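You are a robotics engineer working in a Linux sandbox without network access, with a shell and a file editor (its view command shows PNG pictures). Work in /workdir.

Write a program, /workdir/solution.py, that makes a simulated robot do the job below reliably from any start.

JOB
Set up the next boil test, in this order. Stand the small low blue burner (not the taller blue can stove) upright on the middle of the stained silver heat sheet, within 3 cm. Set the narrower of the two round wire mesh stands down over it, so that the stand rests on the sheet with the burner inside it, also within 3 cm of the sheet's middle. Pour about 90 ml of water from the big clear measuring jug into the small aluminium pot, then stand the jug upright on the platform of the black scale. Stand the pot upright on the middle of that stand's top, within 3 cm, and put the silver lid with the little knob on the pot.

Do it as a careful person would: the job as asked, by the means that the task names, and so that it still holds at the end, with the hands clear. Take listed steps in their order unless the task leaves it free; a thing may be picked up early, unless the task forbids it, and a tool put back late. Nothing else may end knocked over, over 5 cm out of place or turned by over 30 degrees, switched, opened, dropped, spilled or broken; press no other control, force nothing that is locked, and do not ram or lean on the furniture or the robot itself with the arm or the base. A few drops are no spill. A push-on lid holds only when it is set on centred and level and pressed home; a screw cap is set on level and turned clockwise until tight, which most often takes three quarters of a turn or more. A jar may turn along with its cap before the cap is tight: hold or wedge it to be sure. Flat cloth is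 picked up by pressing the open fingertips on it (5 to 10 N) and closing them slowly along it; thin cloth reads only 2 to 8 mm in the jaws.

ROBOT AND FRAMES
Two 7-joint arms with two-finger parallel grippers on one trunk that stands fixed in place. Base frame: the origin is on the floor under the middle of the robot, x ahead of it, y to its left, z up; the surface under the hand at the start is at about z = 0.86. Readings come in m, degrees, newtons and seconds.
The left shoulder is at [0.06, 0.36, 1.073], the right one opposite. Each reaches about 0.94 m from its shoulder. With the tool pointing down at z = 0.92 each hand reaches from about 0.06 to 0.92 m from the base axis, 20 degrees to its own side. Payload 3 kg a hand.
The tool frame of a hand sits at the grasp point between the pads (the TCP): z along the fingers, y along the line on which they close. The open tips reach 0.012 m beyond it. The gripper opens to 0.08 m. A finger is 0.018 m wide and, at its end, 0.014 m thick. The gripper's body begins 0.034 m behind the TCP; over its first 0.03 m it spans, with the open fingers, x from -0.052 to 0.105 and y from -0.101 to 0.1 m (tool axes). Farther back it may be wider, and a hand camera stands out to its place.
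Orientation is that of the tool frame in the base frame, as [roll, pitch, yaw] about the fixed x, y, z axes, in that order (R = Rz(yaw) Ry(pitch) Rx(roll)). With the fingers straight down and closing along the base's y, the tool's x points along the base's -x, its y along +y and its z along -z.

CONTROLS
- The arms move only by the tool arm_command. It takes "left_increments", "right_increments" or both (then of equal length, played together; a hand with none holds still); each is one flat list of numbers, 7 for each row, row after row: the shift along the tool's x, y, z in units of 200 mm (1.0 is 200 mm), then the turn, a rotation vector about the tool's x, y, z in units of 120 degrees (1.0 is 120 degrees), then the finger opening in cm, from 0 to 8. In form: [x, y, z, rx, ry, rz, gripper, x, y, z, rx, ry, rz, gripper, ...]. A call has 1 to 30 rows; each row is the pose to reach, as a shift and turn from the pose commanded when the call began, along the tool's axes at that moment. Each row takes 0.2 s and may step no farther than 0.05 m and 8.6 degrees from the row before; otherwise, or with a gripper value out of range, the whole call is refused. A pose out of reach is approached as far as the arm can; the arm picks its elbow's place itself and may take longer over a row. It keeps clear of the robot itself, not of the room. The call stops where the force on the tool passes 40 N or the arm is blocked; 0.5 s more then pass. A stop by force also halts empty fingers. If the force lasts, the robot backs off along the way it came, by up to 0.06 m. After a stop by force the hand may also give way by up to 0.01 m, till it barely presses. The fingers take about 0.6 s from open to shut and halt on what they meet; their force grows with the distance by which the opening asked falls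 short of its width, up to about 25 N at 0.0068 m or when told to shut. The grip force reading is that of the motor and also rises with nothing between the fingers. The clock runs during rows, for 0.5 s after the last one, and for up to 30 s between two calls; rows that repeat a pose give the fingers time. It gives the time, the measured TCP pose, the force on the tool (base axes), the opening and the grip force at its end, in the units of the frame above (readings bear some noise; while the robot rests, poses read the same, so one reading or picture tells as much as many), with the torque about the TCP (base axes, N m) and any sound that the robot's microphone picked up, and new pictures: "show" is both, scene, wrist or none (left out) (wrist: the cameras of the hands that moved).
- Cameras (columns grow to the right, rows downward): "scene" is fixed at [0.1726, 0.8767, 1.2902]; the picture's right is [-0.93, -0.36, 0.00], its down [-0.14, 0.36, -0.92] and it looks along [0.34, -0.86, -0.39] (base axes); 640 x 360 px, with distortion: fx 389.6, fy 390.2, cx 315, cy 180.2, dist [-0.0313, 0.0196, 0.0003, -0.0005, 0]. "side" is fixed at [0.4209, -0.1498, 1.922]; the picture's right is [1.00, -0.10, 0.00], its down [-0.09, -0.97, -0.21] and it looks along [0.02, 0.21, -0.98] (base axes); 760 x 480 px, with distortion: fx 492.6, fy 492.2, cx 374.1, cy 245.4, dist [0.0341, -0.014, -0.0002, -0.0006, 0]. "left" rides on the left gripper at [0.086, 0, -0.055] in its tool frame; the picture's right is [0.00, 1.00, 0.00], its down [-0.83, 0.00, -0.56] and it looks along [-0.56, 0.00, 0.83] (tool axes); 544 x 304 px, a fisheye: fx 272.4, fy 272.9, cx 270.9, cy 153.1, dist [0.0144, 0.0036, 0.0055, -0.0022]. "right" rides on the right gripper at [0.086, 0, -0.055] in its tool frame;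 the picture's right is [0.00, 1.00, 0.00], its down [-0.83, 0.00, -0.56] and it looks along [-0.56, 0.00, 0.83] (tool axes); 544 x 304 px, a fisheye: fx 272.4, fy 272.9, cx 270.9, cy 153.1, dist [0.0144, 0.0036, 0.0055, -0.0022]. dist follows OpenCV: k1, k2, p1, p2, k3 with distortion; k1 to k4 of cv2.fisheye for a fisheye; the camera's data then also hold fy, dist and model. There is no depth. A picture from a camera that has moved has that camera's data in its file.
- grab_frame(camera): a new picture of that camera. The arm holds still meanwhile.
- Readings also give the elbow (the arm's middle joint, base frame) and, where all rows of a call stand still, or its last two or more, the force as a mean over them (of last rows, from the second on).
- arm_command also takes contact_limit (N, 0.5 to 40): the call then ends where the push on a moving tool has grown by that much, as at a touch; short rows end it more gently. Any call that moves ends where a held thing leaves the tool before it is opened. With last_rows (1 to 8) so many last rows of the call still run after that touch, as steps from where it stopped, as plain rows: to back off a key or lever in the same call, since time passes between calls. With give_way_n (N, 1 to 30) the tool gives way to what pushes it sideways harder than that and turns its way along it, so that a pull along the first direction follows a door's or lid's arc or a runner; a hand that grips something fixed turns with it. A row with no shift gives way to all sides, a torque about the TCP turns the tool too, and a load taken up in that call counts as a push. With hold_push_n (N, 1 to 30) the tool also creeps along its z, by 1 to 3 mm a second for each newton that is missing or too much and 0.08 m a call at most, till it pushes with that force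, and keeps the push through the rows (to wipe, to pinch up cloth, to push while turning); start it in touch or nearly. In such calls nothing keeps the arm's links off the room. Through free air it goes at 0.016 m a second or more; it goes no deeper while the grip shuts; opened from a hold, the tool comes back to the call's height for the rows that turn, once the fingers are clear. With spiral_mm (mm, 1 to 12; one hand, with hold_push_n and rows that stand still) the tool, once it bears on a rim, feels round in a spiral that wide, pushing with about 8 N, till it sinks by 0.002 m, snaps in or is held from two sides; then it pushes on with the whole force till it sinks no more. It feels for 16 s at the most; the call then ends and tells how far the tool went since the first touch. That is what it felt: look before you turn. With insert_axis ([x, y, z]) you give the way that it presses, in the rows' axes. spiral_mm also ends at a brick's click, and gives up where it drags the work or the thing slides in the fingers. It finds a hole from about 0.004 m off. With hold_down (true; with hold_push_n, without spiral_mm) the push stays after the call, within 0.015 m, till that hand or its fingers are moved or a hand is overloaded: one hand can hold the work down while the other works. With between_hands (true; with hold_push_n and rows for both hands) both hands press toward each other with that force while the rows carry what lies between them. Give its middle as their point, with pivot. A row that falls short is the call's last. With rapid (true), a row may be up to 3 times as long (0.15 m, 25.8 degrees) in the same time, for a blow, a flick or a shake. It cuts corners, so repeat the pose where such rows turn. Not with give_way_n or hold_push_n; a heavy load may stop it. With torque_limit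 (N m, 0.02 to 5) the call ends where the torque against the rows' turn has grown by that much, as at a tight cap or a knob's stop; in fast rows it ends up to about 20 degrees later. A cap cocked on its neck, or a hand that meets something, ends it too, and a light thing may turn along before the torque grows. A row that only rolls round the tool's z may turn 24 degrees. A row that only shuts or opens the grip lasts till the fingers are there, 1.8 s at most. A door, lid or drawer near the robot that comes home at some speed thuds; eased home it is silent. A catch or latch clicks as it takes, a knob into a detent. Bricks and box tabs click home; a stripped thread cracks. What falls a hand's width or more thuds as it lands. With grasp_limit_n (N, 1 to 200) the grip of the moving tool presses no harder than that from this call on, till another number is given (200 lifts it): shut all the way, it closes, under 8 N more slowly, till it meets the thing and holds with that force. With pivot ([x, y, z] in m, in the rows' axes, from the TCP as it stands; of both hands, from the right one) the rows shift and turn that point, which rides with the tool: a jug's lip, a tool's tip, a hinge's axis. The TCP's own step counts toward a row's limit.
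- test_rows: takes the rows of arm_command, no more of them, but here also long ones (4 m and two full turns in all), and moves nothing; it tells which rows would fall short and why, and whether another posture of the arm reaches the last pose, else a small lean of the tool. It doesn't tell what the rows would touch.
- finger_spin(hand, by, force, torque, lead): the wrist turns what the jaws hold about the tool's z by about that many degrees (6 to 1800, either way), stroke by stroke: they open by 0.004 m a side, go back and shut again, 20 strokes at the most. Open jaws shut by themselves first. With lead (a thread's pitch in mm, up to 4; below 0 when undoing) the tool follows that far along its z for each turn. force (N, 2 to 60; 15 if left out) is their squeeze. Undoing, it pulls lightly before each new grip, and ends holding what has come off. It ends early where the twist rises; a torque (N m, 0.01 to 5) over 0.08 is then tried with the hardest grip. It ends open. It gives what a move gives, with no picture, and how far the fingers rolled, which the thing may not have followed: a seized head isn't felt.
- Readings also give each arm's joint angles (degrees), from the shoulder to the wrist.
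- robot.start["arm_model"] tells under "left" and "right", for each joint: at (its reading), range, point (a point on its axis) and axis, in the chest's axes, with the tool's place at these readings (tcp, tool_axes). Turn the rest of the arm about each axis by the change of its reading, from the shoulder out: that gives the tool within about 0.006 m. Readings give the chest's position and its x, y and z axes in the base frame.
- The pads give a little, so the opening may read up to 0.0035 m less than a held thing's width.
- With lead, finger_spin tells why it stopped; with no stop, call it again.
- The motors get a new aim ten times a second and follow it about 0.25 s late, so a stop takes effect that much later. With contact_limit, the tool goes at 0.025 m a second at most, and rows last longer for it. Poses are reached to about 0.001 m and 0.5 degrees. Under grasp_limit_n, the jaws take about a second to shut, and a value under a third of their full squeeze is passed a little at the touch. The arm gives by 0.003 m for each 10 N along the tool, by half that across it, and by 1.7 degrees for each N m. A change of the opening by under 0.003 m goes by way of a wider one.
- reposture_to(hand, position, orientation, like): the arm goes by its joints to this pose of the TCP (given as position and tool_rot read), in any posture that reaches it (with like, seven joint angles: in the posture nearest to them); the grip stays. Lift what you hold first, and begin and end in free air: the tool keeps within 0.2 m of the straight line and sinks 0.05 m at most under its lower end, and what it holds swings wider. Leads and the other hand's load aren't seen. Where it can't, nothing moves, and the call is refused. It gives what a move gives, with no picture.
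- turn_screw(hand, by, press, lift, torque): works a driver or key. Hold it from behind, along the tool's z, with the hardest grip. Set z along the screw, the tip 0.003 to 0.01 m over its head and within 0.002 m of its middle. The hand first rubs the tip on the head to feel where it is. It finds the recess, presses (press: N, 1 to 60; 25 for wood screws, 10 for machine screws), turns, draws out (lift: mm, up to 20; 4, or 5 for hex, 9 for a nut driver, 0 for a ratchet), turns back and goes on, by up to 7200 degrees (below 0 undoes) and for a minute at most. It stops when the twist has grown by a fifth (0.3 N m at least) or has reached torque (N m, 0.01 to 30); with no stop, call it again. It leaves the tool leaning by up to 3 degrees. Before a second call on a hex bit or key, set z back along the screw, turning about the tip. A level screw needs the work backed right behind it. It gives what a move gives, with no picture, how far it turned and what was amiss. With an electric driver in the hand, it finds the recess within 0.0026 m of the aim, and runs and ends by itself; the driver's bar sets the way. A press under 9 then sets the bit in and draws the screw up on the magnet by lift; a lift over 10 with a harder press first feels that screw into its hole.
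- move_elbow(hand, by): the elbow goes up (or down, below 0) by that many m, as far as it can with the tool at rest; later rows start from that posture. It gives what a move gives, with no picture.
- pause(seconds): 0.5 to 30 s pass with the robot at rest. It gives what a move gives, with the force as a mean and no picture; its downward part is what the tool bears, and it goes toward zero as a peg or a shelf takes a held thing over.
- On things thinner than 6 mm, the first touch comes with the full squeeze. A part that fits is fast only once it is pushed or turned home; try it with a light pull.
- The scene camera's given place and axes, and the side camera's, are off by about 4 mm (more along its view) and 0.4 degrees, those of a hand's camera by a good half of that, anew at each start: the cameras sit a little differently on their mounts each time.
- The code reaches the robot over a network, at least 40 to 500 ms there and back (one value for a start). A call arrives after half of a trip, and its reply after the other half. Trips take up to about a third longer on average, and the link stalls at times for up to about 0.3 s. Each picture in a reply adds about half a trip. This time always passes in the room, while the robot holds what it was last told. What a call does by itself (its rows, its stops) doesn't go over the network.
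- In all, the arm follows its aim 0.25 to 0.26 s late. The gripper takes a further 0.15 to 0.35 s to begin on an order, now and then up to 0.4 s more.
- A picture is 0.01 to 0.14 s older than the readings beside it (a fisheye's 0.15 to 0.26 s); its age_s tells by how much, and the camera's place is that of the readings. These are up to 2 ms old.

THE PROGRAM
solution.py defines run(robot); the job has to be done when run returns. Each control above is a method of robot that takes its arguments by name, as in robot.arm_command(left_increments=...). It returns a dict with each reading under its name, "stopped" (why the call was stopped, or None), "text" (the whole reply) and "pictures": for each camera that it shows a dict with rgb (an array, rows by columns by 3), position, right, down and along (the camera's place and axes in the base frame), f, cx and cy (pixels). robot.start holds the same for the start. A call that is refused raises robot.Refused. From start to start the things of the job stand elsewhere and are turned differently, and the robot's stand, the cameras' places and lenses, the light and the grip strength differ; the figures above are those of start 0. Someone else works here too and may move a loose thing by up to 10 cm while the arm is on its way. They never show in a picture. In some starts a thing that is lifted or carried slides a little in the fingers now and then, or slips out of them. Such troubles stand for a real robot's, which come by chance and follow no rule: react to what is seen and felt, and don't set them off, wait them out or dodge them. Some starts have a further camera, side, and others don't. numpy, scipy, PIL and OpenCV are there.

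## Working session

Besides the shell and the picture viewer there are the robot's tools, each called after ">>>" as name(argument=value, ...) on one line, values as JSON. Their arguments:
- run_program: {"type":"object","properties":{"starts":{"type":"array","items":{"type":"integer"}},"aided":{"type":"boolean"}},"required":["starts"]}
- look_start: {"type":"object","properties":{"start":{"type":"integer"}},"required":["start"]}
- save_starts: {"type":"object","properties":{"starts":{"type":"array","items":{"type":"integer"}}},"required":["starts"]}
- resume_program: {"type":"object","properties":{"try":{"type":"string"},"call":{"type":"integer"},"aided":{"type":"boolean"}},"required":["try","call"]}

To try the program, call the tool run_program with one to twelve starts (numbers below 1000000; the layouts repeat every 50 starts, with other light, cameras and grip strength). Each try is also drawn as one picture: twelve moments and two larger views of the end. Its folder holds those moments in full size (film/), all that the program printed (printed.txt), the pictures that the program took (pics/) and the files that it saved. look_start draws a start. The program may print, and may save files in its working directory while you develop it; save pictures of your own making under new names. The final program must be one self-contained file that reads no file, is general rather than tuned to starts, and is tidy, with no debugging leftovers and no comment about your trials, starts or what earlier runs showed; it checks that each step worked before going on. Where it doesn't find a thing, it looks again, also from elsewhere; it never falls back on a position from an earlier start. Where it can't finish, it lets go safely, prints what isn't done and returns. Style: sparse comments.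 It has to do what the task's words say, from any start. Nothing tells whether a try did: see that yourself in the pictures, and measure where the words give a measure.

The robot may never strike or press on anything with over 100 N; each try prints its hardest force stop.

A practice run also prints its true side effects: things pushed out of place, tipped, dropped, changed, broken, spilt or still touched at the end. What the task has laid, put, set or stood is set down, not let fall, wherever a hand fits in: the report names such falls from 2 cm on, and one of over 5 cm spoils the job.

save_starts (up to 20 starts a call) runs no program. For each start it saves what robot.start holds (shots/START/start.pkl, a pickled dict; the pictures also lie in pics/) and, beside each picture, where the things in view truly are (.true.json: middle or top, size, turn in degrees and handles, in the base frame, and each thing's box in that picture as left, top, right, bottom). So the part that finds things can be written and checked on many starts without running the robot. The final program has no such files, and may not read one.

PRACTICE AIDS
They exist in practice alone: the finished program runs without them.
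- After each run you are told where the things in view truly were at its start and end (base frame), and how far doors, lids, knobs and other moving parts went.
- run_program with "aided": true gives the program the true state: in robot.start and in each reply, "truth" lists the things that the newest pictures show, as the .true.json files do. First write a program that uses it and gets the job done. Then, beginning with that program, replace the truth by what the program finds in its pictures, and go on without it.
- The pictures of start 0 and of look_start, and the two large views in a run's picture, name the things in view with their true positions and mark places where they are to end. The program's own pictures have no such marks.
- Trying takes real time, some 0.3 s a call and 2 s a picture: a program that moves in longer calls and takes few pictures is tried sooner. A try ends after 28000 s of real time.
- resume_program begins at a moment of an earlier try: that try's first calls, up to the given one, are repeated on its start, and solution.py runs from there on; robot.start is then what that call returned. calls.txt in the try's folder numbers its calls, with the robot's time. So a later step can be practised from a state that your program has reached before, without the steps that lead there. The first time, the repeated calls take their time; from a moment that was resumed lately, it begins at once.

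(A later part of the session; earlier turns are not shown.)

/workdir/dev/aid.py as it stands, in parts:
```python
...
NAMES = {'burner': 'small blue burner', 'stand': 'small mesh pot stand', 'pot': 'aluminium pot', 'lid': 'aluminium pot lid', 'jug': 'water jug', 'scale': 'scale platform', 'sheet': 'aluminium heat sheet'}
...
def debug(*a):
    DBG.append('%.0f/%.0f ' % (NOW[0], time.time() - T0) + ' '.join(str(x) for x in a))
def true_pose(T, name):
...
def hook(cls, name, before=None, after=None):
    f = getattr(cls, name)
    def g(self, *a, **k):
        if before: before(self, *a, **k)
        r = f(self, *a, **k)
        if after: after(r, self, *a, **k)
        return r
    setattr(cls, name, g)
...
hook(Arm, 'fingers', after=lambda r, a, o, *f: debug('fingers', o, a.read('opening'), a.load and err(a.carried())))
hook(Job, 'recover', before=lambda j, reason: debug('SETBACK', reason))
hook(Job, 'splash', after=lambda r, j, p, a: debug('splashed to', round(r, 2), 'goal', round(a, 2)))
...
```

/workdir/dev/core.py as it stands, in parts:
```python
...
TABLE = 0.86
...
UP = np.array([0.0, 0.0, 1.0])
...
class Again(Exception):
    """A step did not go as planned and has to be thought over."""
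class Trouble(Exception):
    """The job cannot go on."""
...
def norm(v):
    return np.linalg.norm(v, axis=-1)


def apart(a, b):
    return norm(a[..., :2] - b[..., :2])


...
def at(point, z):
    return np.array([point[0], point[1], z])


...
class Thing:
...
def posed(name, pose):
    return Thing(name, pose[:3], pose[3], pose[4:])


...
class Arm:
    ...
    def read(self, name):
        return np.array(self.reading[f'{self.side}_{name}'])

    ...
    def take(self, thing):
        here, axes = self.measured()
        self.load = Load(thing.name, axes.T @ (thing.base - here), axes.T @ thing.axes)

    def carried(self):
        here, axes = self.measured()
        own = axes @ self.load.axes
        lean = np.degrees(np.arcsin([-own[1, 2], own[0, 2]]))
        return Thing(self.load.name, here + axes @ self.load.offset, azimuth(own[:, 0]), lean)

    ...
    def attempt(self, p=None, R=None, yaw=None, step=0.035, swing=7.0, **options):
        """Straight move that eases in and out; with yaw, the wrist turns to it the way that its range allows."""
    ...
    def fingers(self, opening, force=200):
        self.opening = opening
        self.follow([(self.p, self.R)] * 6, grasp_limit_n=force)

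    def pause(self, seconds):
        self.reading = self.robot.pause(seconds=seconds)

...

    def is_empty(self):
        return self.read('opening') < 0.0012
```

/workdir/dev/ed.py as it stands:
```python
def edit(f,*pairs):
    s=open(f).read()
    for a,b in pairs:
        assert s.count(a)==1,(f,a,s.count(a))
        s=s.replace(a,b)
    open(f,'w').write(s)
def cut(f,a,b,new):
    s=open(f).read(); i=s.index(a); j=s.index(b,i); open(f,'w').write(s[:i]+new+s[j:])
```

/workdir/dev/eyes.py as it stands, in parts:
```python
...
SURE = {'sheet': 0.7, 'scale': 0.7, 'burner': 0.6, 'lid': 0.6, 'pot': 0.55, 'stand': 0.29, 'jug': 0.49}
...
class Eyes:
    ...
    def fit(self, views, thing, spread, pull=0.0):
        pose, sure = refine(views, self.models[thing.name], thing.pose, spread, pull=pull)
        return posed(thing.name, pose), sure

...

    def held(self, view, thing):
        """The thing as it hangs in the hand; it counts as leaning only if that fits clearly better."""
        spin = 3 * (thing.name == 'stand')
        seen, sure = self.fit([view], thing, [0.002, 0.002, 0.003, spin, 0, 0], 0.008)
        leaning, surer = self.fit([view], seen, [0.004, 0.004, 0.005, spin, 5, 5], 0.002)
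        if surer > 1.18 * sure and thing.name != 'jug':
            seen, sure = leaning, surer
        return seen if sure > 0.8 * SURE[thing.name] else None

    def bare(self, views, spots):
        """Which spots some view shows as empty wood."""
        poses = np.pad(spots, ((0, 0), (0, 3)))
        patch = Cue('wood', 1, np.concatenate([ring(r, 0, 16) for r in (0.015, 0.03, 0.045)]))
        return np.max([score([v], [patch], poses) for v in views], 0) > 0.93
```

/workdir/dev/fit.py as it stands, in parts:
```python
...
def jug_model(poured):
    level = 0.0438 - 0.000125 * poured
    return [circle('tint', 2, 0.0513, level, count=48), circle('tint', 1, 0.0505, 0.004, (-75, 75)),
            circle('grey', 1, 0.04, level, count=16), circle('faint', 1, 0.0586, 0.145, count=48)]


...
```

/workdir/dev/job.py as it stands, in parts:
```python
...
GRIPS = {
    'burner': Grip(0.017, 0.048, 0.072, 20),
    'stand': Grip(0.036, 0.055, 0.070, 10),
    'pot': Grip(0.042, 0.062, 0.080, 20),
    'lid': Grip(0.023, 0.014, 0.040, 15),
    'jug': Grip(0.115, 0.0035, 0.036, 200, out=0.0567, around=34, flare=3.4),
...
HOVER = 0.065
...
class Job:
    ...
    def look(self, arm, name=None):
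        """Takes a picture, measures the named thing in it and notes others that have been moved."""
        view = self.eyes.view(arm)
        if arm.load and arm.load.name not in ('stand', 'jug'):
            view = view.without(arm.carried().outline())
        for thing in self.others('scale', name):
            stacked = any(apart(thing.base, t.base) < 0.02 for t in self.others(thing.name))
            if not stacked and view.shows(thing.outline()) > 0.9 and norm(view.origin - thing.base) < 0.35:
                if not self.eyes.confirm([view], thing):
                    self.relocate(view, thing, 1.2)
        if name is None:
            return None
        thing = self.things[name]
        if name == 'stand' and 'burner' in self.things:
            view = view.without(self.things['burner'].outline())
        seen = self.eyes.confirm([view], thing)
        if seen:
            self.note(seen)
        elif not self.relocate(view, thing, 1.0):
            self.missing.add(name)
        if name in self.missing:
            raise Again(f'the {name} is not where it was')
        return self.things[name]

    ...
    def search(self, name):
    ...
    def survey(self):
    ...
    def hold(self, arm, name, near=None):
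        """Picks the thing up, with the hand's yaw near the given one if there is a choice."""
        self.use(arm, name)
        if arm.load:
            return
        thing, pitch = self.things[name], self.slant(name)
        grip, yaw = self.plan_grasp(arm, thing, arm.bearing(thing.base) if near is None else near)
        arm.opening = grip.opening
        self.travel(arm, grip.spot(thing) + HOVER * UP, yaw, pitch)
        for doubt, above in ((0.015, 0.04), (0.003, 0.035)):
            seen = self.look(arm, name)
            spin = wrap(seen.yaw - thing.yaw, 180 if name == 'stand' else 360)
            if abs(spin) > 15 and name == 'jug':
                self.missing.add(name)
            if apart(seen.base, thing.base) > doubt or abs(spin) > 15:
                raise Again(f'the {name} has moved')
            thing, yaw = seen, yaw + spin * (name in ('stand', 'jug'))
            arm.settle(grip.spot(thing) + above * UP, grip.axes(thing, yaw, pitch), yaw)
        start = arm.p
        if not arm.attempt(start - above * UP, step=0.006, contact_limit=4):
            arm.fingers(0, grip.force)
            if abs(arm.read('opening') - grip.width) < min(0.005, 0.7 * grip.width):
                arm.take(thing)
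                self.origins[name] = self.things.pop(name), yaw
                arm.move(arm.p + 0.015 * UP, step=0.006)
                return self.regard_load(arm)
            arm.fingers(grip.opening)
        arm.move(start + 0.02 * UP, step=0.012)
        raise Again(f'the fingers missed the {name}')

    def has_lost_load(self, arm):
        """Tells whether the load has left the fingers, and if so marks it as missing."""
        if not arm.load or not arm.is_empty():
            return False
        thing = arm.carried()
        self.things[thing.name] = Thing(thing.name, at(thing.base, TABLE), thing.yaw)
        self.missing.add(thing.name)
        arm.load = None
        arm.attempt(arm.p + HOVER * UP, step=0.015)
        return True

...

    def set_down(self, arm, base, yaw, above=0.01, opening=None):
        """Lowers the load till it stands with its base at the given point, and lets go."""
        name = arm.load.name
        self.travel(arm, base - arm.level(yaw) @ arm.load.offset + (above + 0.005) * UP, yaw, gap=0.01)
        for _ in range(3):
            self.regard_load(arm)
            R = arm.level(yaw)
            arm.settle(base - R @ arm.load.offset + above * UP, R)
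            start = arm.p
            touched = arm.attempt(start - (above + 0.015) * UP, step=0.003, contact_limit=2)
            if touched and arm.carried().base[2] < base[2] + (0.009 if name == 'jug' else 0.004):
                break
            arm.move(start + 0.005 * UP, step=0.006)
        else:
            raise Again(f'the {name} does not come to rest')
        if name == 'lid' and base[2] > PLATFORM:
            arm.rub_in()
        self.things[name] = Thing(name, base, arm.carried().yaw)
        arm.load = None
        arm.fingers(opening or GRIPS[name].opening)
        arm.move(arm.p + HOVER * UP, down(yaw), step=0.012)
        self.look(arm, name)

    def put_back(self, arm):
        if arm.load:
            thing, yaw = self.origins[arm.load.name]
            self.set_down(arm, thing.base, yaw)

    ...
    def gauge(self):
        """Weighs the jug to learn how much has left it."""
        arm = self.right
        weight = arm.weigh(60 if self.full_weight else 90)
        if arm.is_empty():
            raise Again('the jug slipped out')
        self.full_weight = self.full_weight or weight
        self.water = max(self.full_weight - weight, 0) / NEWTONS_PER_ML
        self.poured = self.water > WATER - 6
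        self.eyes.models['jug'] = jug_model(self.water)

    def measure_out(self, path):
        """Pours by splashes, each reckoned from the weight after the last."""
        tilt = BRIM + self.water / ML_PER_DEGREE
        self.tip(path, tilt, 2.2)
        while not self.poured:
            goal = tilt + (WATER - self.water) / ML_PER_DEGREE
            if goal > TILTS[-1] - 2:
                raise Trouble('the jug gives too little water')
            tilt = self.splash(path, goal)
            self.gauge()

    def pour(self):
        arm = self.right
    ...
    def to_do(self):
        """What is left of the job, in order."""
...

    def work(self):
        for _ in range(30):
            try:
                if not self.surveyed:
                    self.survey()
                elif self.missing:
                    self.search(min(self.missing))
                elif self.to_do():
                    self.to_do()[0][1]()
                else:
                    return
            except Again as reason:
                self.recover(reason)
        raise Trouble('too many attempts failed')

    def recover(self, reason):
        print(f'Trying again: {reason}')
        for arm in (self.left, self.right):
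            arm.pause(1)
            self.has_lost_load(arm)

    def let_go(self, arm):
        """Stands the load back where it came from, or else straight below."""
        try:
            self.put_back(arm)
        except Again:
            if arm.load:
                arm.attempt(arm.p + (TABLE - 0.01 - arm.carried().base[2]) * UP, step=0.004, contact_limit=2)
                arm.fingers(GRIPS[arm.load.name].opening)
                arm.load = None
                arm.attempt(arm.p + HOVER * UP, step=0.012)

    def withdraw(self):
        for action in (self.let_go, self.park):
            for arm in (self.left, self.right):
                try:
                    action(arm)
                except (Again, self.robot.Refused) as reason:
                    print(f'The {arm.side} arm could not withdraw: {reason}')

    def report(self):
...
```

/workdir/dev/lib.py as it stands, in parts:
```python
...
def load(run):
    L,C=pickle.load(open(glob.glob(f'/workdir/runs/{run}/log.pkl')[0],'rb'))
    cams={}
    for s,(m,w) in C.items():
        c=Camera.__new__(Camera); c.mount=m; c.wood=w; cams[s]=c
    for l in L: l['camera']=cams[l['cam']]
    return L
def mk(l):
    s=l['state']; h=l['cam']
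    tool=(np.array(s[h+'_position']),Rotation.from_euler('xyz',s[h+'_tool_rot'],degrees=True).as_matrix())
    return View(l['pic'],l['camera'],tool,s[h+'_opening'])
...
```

```bash
cd /workdir/dev; cp job.py old/job_023.py; python3 - <<'EOF'
from ed import *
edit('core.py',("""

    def is_empty(self):
        return self.read('opening') < 0.0012""",""))
cut('eyes.py',"    def held(","    def bare(",'''    def held(self, view, thing):
        """The thing as it hangs in the hand; it counts as sunk or leaning only if that fits clearly better."""
        spin = 3 * (thing.name == 'stand')
        fits = [self.fit([view], replace(thing, base=thing.base - sunk * UP), [0.002, 0.002, 0.003, spin, 0, 0], 0.008)
                for sunk in (0, 0.011, 0.022)]
        if thing.name != 'jug':
            fits.append(self.fit([view], fits[0][0], [0.004, 0.004, 0.005, spin, 5, 5], 0.002))
        seen, sure = max(fits, key=lambda fit: fit[1] * (1.18 if fit is fits[0] else 1))
        return seen if sure > 0.8 * SURE[thing.name] else None

''')
cut('job.py',"    def has_lost_load(","    def set_down(",'''    def is_empty(self, arm):
        return arm.read('opening') < 0.6 * GRIPS[arm.load.name].width - 0.001

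    def write_off_load(self, arm):
        """Marks the load as lying somewhere below the hand, and lifts the hand clear of it."""
        thing = arm.carried()
        self.things[thing.name] = Thing(thing.name, at(thing.base, TABLE), thing.yaw)
        self.missing.add(thing.name)
        arm.load = None
        arm.attempt(arm.p + HOVER * UP, step=0.015)

    def regard_load(self, arm):
        """Measures how the load hangs in the hand, and returns the view."""
        view = self.eyes.view(arm)
        if self.is_empty(arm):
            raise Again(f'the {arm.load.name} slipped out')
        arm.take(self.eyes.held(view, arm.carried()) or arm.carried())
        return view

''')
edit('job.py',("""        view = self.eyes.view(arm)
        if arm.load and arm.load.name not in""","""        view = self.regard_load(arm) if arm.load else self.eyes.view(arm)
        if arm.load and arm.load.name not in"""),
("""                return self.regard_load(arm)
""","""                self.regard_load(arm)
                return
"""),
("        if arm.is_empty():","        if self.is_empty(arm):"),
("""        self.gauge()
        self.regard_load(arm)
""","""        self.gauge()
"""))
cut('job.py',"    def work(","    def withdraw(",'''    def work(self):
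        setbacks = 0
        for _ in range(30):
            try:
                if not self.surveyed:
                    self.survey()
                elif self.missing:
                    self.search(min(self.missing))
                elif self.to_do():
                    self.to_do()[0][1]()
                else:
                    return
                setbacks = 0
            except Again as reason:
                print(f'Trying again: {reason}')
                setbacks += 1
                self.recover(regrip=setbacks % 4 == 0)
        raise Trouble('too many attempts failed')

    def recover(self, regrip):
        for arm in (self.left, self.right):
            if arm.load:
                arm.pause(2)
                if self.is_empty(arm):
                    self.write_off_load(arm)
                elif regrip:
                    self.let_go(arm)

    def let_go(self, arm):
        """Stands the load back where it came from, or else straight below."""
        try:
            self.put_back(arm)
        except Again:
            if arm.load:
                if not self.is_empty(arm):
                    arm.attempt(arm.p + (TABLE - 0.01 - arm.carried().base[2]) * UP, step=0.004, contact_limit=2)
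                    arm.fingers(GRIPS[arm.load.name].opening)
                self.write_off_load(arm)

''')
edit('aid.py',("hook(Job, 'recover', before=lambda j, reason: debug('SETBACK', reason))","hook(Job, 'recover', before=lambda j, regrip: debug('SETBACK', sys.exc_info()[1], 'REGRIP' * regrip))"))
EOF
cat > p21.py <<'EOF'
from lib import *
from multiprocessing import Pool
def one(r):
    try: L=load(r)
    except Exception: return []
    out=[]; e=Eyes(None)
    for i,l in enumerate(L):
        if not l['load']: continue
        n=l['load'][0]
        if NAMES[n] not in l.get('now',[]) or l['truth'][NAMES[n]].get('tilt',0)>3 or l['state'][l['cam']+'_opening']<0.002 or i%2: continue
        v=mk(l); tp=true_pose(l['truth'],n); e.models['jug']=jug_model(l['water']); E=[]
        for slide in (0,0.007,0.016):
            start=tp+[0.0007,-0.0005,slide,0,0,0]
            t=e.held(v,posed(n,start)) or posed(n,start)
            E.append([apart(t.base,tp)*1000,(t.base[2]-tp[2])*1000,norm(t.lean)])
        out.append((n,E))
    return out
runs=[d.split('/')[-1] for d in sorted(glob.glob('/workdir/runs/023*'))]
with Pool(2) as P: R=sum(P.map(one,runs),[])
for n in GRIPS:
    E=np.array([e for m,e in R if m==n])
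    print(n,len(E))
    for k,lab in enumerate(['0','7','16']):
        print('  ',lab,'xy',np.percentile(E[:,k,0],[50,90,100]).round(1),'z',np.percentile(E[:,k,1],[0,10,50,90,100]).round(1),'lean',E[:,k,2].max().round(1))
EOF
time python3 p21.py
```

```text
burner 9
   0 xy [1.2 2.2 2.5] z [-0.8 -0.6 -0.1  0.5  0.7] lean 0.0
   7 xy [1.1 1.4 1.6] z [-0.4 -0.2  0.4  0.8  0.9] lean 0.0
   16 xy [0.8 1.8 2.6] z [-0.4 -0.3  0.8  1.2  1.5] lean 5.4
stand 9
   0 xy [0.5 1.3 1.3] z [-0.1 -0.1  0.6  1.3  1.4] lean 0.0
   7 xy [0.5 1.2 1.3] z [-0.1  0.   0.4  1.3  1.6] lean 0.0
   16 xy [0.5 1.3 1.3] z [-0.1 -0.   0.6  1.4  1.5] lean 0.0
pot 23
   0 xy [1.1 2.5 3.9] z [-0.3 -0.   0.5  2.2  2.4] lean 0.0
   7 xy [1.3 2.7 4. ] z [-0.1  0.2  1.   2.4  3. ] lean 0.0
   16 xy [4.  5.4 7. ] z [-7.2 -2.8  0.4  3.6  5.9] lean 4.9
lid 12
   0 xy [0.6 1.  1.3] z [-0.4  0.5  0.8  1.4  1.7] lean 0.0
   7 xy [0.5 0.9 1.1] z [-0.2  0.7  1.   1.6  1.9] lean 0.0
   16 xy [0.6 1.1 1.5] z [-0.2  0.4  0.9  1.4  1.7] lean 1.5
jug 16
   0 xy [1.4 2.3 2.7] z [-3.  -1.3 -0.5  0.6  1. ] lean 0.0
   7 xy [0.9 2.1 2.4] z [-2.4 -1.3 -0.4  1.   2. ] lean 0.0
   16 xy [1.1 2.3 3.8] z [-1.3 -1.  -0.5  1.5 12.1] lean 0.0
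real	1m57.095s
user	3m40.094s
sys	0m2.396s
```

```bash
cd /workdir/dev && ls && wc -l core.py view.py fit.py eyes.py job.py aid.py && cat mk.sh
```

```text
aid.py
base.py
col.py
core.py
e1.py
e2.py
e3.py
e4.py
e5.py
e6.py
e7.py
e8.py
ed.py
eyes.py
fit.py
geo.py
job.py
lib.py
ls.py
mk.sh
mont.py
mounts.pkl
old
p1.py
p10.py
p11.py
p12.py
p13.py
p14.py
p15.py
p16.py
p17.py
p18.py
p19.py
p2.py
p20.py
p21.py
p22.py
p3.py
p4.py
p5.py
p6.py
p7.py
p8.py
p9.py
sm.sh
t1.py
t10.py
t11.py
t12.py
t13.py
t14.py
t2.py
t3.py
t4.py
t5.py
t6.py
t7.py
t8.py
t9.py
view.py
w1.py
w2.py
x1.py
x2.py
x3.py
x4.py
  268 core.py
  124 view.py
  178 fit.py
   81 eyes.py
  564 job.py
   79 aid.py
 1294 total
#!/bin/bash
cd /workdir/dev
cat core.py view.py fit.py eyes.py job.py "$@" > ../solution.py
python3 -c "import sys; sys.path.insert(0,'/workdir'); import solution" && python3 -m pyflakes ../solution.py 2>/dev/null | head; wc -l ../solution.py
```

```bash
cd /workdir/dev && cat core.py view.py
```

```text
"""Sets up the boil test: burner, mesh stand, 90 ml of water, jug on the scale, pot and lid."""
from copy import copy
from dataclasses import dataclass, field, replace

import cv2
import numpy as np
from scipy.optimize import least_squares
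from scipy.spatial.transform import Rotation

TABLE = 0.86
SHEET = TABLE + 0.002
PLATFORM = TABLE + 0.018
UP = np.array([0.0, 0.0, 1.0])
SHOULDERS = {'left': np.array([0.06, 0.36]), 'right': np.array([0.06, -0.36])}


    """A step did not go as planned and has to be thought over."""


class Trouble(Exception):
    """The job cannot go on."""


# Geometry

def norm(v):
    return np.linalg.norm(v, axis=-1)


def apart(a, b):
    return norm(a[..., :2] - b[..., :2])


def heading(degrees):
    a = np.radians(degrees)
    return np.stack([np.cos(a), np.sin(a), 0 * a], -1)


def azimuth(v):
    return np.degrees(np.arctan2(v[..., 1], v[..., 0]))


def wrap(degrees, period=360):
    return (degrees + period / 2) % period - period / 2


def turn(axis, degrees):
    return Rotation.from_rotvec(np.asarray(axis, float) * degrees, degrees=True).as_matrix()


def angle(R, S):
    return np.degrees(Rotation.from_matrix(R.T @ S).magnitude())


def down(yaw, pitch=0):
    """Tool axes with the fingers down, swung toward the heading yaw by pitch."""
    return turn(UP, yaw) @ turn([0, 1, 0], -pitch) @ np.diag([-1.0, 1.0, -1.0])


def at(point, z):
    return np.array([point[0], point[1], z])


def ring(r, z, count=24):
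    return r * heading(np.arange(count) * 360 / count) + z * UP


# Upright cylinders that cover each thing: (distance from its axis along its heading, radius, height)
COLUMNS = {
    'burner': [(0, 0.025, 0.022)],
    'lid': [(0, 0.034, 0.021)],
    'pot': [(0, 0.034, 0.059), (0.042, 0.009, 0.050)],
    'stand': [(-0.0075, 0.028, 0.037), (0.0075, 0.028, 0.037)],
    'jug': [(0, 0.060, 0.145), (0.085, 0.020, 0.145), (-0.060, 0.014, 0.145)],
    'scale': [(0, 0.085, 0.0), (-0.047, 0.085, 0.0)],
}


@dataclass
class Thing:
    name: str
    base: np.ndarray
    yaw: float = 0.0
    lean: np.ndarray = field(default_factory=lambda: np.zeros(2))

    @property
    def pose(self):
        return np.array([*self.base, self.yaw, *self.lean])

    @property
    def axes(self):
        return turn([*self.lean, 0], 1) @ turn(UP, self.yaw)

    @property
    def top(self):
        return self.base + COLUMNS[self.name][0][2] * UP

    def columns(self):
        return [(self.base + out * heading(self.yaw), r, h) for out, r, h in COLUMNS[self.name]]

    def outline(self):
        local = [[out, 0, 0] + ring(r, z) for out, r, h in COLUMNS[self.name] for z in (0, h)]
        return self.base + np.concatenate(local) @ self.axes.T


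def posed(name, pose):
    return Thing(name, pose[:3], pose[3], pose[4:])


def hand_points(opening):
    """Points on the fingers, body, camera and wrist in the tool frame."""
    half = opening / 2
    finger = [(half, 0.012), (half + 0.014, 0.012), (half + 0.024, -0.015)]
    points = [(x, s * y, z) for x in (-0.009, 0.009) for s in (-1, 1) for y, z in finger]
    points += [(x, y, -0.034) for x in (-0.024, 0.024) for y in np.linspace(-0.102, 0.102, 9)]
    points += [(x, y, -0.045) for x in (-0.053, 0.07, 0.11) for y in (-0.018, 0.018)]
    return np.concatenate([points, ring(0.06, -0.09, 8)])


def clearance(points, things, margin=0.0):
    """Least gap between points (last two axes) and things that are widened by margin."""
    gap = np.ones(points.shape[:-2])
    for thing in things:
        for foot, r, h in thing.columns():
            each = np.maximum(apart(points, foot) - r - margin, points[..., 2] - foot[2] - h)
            gap = np.minimum(gap, each.min(-1))
    return gap


def headroom(points, things, gap, margin=0.0):
    """How far points (last two axes) have to rise to pass over the things by gap."""
    rise = np.full(points.shape[:-2], -1.0)
    for thing in things:
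        for foot, r, h in thing.columns():
            each = np.where(apart(points, foot) < r + gap + margin, foot[2] + h + gap - points[..., 2], -1)
            rise = np.maximum(rise, each.max(-1))
    return rise


# The arms

@dataclass
class Load:
    """A held thing: its base and axes in the tool frame."""
    name: str
    offset: np.ndarray
    axes: np.ndarray


class Arm:
    """One arm, moved by poses in the base frame."""

    def __init__(self, robot, side):
        self.robot, self.side = robot, side
        self.reading = robot.start
        self.opening = 0.08
        self.load = None
        self.p, self.R = self.measured()
        self.yaw = self.reachable_yaw(azimuth(-self.R[:, 0]), self.p)

    def read(self, name):
        return np.array(self.reading[f'{self.side}_{name}'])

    def measured(self):
        return self.read('position'), Rotation.from_euler('xyz', self.read('tool_rot'), degrees=True).as_matrix()

    def bearing(self, point):
        return azimuth(point[..., :2] - SHOULDERS[self.side])

    def wrist_angle(self, yaw, point):
        """Last joint's angle from the middle of its range, with the fingers down."""
        return (yaw - self.bearing(point)) * (1 if self.side == 'left' else -1) + 45

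    def reachable_yaw(self, yaw, point):
        return min((wrap(yaw) + k for k in (-360, 0, 360)), key=lambda a: abs(self.wrist_angle(a, point)))

    def take(self, thing):
        here, axes = self.measured()
        self.load = Load(thing.name, axes.T @ (thing.base - here), axes.T @ thing.axes)

    def carried(self):
        here, axes = self.measured()
        own = axes @ self.load.axes
        lean = np.degrees(np.arcsin([-own[1, 2], own[0, 2]]))
        return Thing(self.load.name, here + axes @ self.load.offset, azimuth(own[:, 0]), lean)

    def level(self, yaw):
        """Tool axes at this yaw that hold the load upright."""
        up = down(yaw) @ self.load.axes[:, 2]
        return Rotation.align_vectors([UP], [up])[0].as_matrix() @ down(yaw)

    def rows(self, poses):
        rows = []
        for p, R in poses:
            spin = Rotation.from_matrix(self.R.T @ R).as_rotvec(degrees=True)
            rows += [*(self.R.T @ (p - self.p) / 0.2), *(spin / 120), 100 * self.opening]
        return {f'{self.side}_increments': [float(v) for v in rows]}

    def follow(self, poses, **options):
        """Runs through the poses and returns why it stopped short, or None."""
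        for first in range(0, len(poses), 30):
            part = poses[first:first + 30]
            self.reading = self.robot.arm_command(**self.rows(part), **options)
            self.p, self.R = part[-1]
            here, axes = self.measured()
            stopped = self.reading['stopped']
            if not stopped and (norm(here - self.p) > 0.012 or angle(axes, self.R) > 4):
                stopped = 'fell short'
            if stopped:
                self.p, self.R = here, axes
                return stopped
        return None

    def attempt(self, p=None, R=None, yaw=None, step=0.035, swing=7.0, **options):
        """Straight move that eases in and out; with yaw, the wrist turns to it the way that its range allows."""
        p = self.p if p is None else np.asarray(p, float)
        spin = 0.0 if yaw is None else yaw - self.yaw
        if R is None:
            R = self.R if yaw is None else down(yaw)
        rest = Rotation.from_matrix(self.R.T @ turn(UP, -spin) @ R).as_rotvec(degrees=True)
        rows = max(norm(p - self.p) / step, (abs(spin) + norm(rest)) / swing)
        count = np.arange(1, int(rows) + 4)
        speed = np.minimum(1, np.minimum(count, count[::-1]) / 3)
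        while speed.sum() < rows:
            speed = np.insert(speed, len(speed) // 2, 1.0)
        shares = np.cumsum(speed) / speed.sum()
        poses = [(self.p + (p - self.p) * s, turn(UP, spin * s) @ self.R @ turn(rest, s)) for s in shares]
        stopped = self.follow(poses, **options)
        if stopped:
            spin *= shares[np.argmin([angle(S, self.R) + 1e3 * norm(q - self.p) for q, S in poses])]
        self.yaw += spin
        return stopped

    def move(self, *args, **options):
        stopped = self.attempt(*args, **options)
        if stopped:
            raise Again(f'the {self.side} arm stopped: {stopped}')

    def settle(self, p, R=None, yaw=None):
        """Creeps to the pose until the measured one agrees."""
        R = self.R if R is None else R
        self.move(p, R, yaw, step=0.01, swing=4)
        for _ in range(2):
            here, axes = self.measured()
            if apart(here, p) < 0.0006 and angle(axes, R) < 0.6:
                break
            self.move(self.p + 0.6 * (p - here), R @ axes.T @ self.R, step=0.01)

    def rub_in(self):
        """Circles under a light push, so that a lid's skirt finds the opening."""
        radii = np.interp(np.arange(30), [0, 5, 22, 27], [0, 0.002, 0.002, 0])
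        self.follow([(self.p + r * heading(30 * k), self.R) for k, r in enumerate(radii)], hold_push_n=2)
        self.p = self.measured()[0]

    def fingers(self, opening, force=200):
        self.opening = opening
        self.follow([(self.p, self.R)] * 6, grasp_limit_n=force)

    def pause(self, seconds):
        self.reading = self.robot.pause(seconds=seconds)

    def weigh(self, seconds):
        weights = []
        for _ in range(seconds // 30):
            self.pause(30)
            weights.append(-self.read('mean force')[2])
        return np.mean(weights)


# Pictures

def blur(image, sigma):
    return cv2.GaussianBlur(image, (0, 0), sigma)


def sample(image, uv):
    """Bilinear look-up of pixel positions of any shape."""
    flat = uv.reshape(-1, 2).astype(np.float32)
    padded = np.resize(flat, (-(-len(flat) // 1024) * 1024, 2)).reshape(-1, 1024, 2)
    values = cv2.remap(image, padded, None, cv2.INTER_LINEAR, borderMode=cv2.BORDER_REPLICATE)
    return values.reshape(-1, *image.shape[2:])[:len(flat)].reshape(uv.shape[:-1] + image.shape[2:])


def tones(picture):
    """Brightness, redness and blueness, on a log scale."""
    logs = np.log(picture['rgb'].astype(np.float32) + 12)
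    return blur(logs.mean(2), 0.6), blur(logs[..., 0] - logs[..., 1], 1), blur(logs[..., 2] - logs[..., 1], 1)


class Camera:
    """What is learnt about a wrist camera: the bench's colour in it and its mount's shift (m) and turn (degrees)."""

    def __init__(self, picture):
        light, red, blue = tones(picture)
        wood = red > np.percentile(red, 80)
        self.wood = [np.median(tone[wood]) for tone in (light, red, blue)]
        self.mount = np.zeros(6)


class View:
    """A wrist camera's picture with its geometry and colour cues."""

    def __init__(self, picture, camera, tool, opening):
        self.picture, self.camera = picture, camera
        self.remount()
        self.light, self.red, self.blue = (tone - wood for tone, wood in zip(tones(picture), camera.wood))
        self.wiry = blur(np.minimum(cv2.morphologyEx(self.light, cv2.MORPH_BLACKHAT, np.ones((5, 5))), 0.06), 2)
        self.ink = self.red - blur(self.red, 2.5)
        self.colour = np.dstack([self.light, 2 * self.red, 2 * self.blue]) / 0.15
        self.haze = np.dstack([0.15 * self.light, self.red]) / 0.03
        self.tint = self.red / 0.03
        self.free = np.zeros_like(self.light)
        self.free[2:-2, 2:-2] = 1
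        profile = ((-0.002, 0.013), (0.015, 0.013), (-0.002, -0.006), (0.026, -0.018), (0.012, -0.034), (0.03, -0.034))
        for side in (-1, 1):
            finger = np.array([(x, side * (opening / 2 + y), z) for x in (-0.011, 0.011) for y, z in profile])
            self.free = self.without(tool[0] + finger @ tool[1].T).free

    def without(self, points):
        """The same view, blind to what the points enclose."""
        view = copy(self)
        view.free = self.free.copy()
        cv2.fillConvexPoly(view.free, cv2.convexHull(self.project(points).astype(np.int32)), 0)
        return view

    def shows(self, points):
        return sample(self.free, self.project(points)).mean(-1)

    def remount(self):
        axes = np.array([self.picture[k] for k in ('right', 'down', 'along')])
        self.origin = self.picture['position'] + self.camera.mount[:3] @ axes
        self.axes = turn(self.camera.mount[3:], 1) @ axes

    def distort(self, theta):
        return theta * np.polyval([*self.picture['dist'][::-1], 1], theta * theta)

    def project(self, points):
        x, y, z = np.moveaxis((points - self.origin) @ self.axes.T, -1, 0)
        r = np.hypot(x, y) + 1e-9
        scale = self.distort(np.arctan2(r, z)) / r
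        c = self.picture
        return np.stack([c['cx'] + c['f'] * x * scale, c['cy'] + c['fy'] * y * scale], -1)

    def on_plane(self, uv, z):
        c = self.picture
        xy = (uv - [c['cx'], c['cy']]) / [c['f'], c['fy']]
        bent = norm(xy) + 1e-9
        theta = bent
        for _ in range(6):
            theta = theta * bent / self.distort(theta)
        rays = np.concatenate([xy * (np.sin(theta) / bent)[..., None], np.cos(theta)[..., None]], -1) @ self.axes
        return self.origin + rays * ((z - self.origin[2]) / rays[..., 2])[..., None]


def calibrate(views, height):
    """Corrects the camera's mount so that the bench's grain agrees between its views; height gives the surface."""
    middle = np.mean([v.on_plane(np.array([v.picture['cx'], v.picture['cy']]), TABLE) for v in views], 0)
    span = np.arange(-0.25, 0.25, 0.001)
    grid = middle + np.stack(np.broadcast_arrays(span[None], span[:, None], 0.0), -1)
    maps = []
    for v in views:
        uv = v.project(grid)
        grain = sample(v.light, uv)
        grain = blur(grain, 1.2) - blur(grain, 5)
        grain /= np.sqrt(blur(grain ** 2, 10)) + 0.004
        usable = (sample(v.free, uv) > 0.99) & (norm(grid - v.origin) < 1.7 * (v.origin[2] - TABLE))
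        maps.append((np.clip(128 + 40 * grain, 0, 255).astype(np.uint8), cv2.erode(usable.astype(np.uint8), np.ones((21, 21)))))
    pairs = []
    for i, j in zip(*np.triu_indices(len(views), 1)):
        a = cv2.goodFeaturesToTrack(maps[i][0], 300, 0.05, 10, mask=maps[i][1] & maps[j][1], blockSize=13)
        if a is None:
            continue
        b, *_ = cv2.calcOpticalFlowPyrLK(maps[i][0], maps[j][0], a, None, winSize=(25, 25), maxLevel=1)
        a, b = a[:, 0], b[:, 0]
        alike = np.array([cv2.matchTemplate(*(cv2.getRectSubPix(maps[k][0], (25, 25), tuple(map(float, c))) for k, c in ((i, p), (j, q))),
                                            cv2.TM_CCOEFF_NORMED)[0, 0] for p, q in zip(a, b)])
        keep = (alike > 0.75) & (norm(a - b) < 12)
        a, b = (middle + np.pad(span[0] + 0.001 * c[keep], ((0, 0), (0, 1))) for c in (a, b))
        pairs.append((views[i], views[i].project(a), views[j], views[j].project(b), height(a)))

    def misfit(mount):
        views[0].camera.mount = mount
        for v in views:
            v.remount()
        gaps = [(v.on_plane(p, z) - w.on_plane(q, z))[:, :2].ravel() / 0.0005 for v, p, w, q, z in pairs]
        return np.concatenate([*gaps, mount / np.repeat([0.002, 0.25], 3)])

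    mount = np.zeros(6)
    for scale in (4, 0.7):
        mount = least_squares(misfit, mount, loss='cauchy', f_scale=scale, x_scale=np.repeat([0.002, 0.25], 3)).x
    misfit(mount)
```

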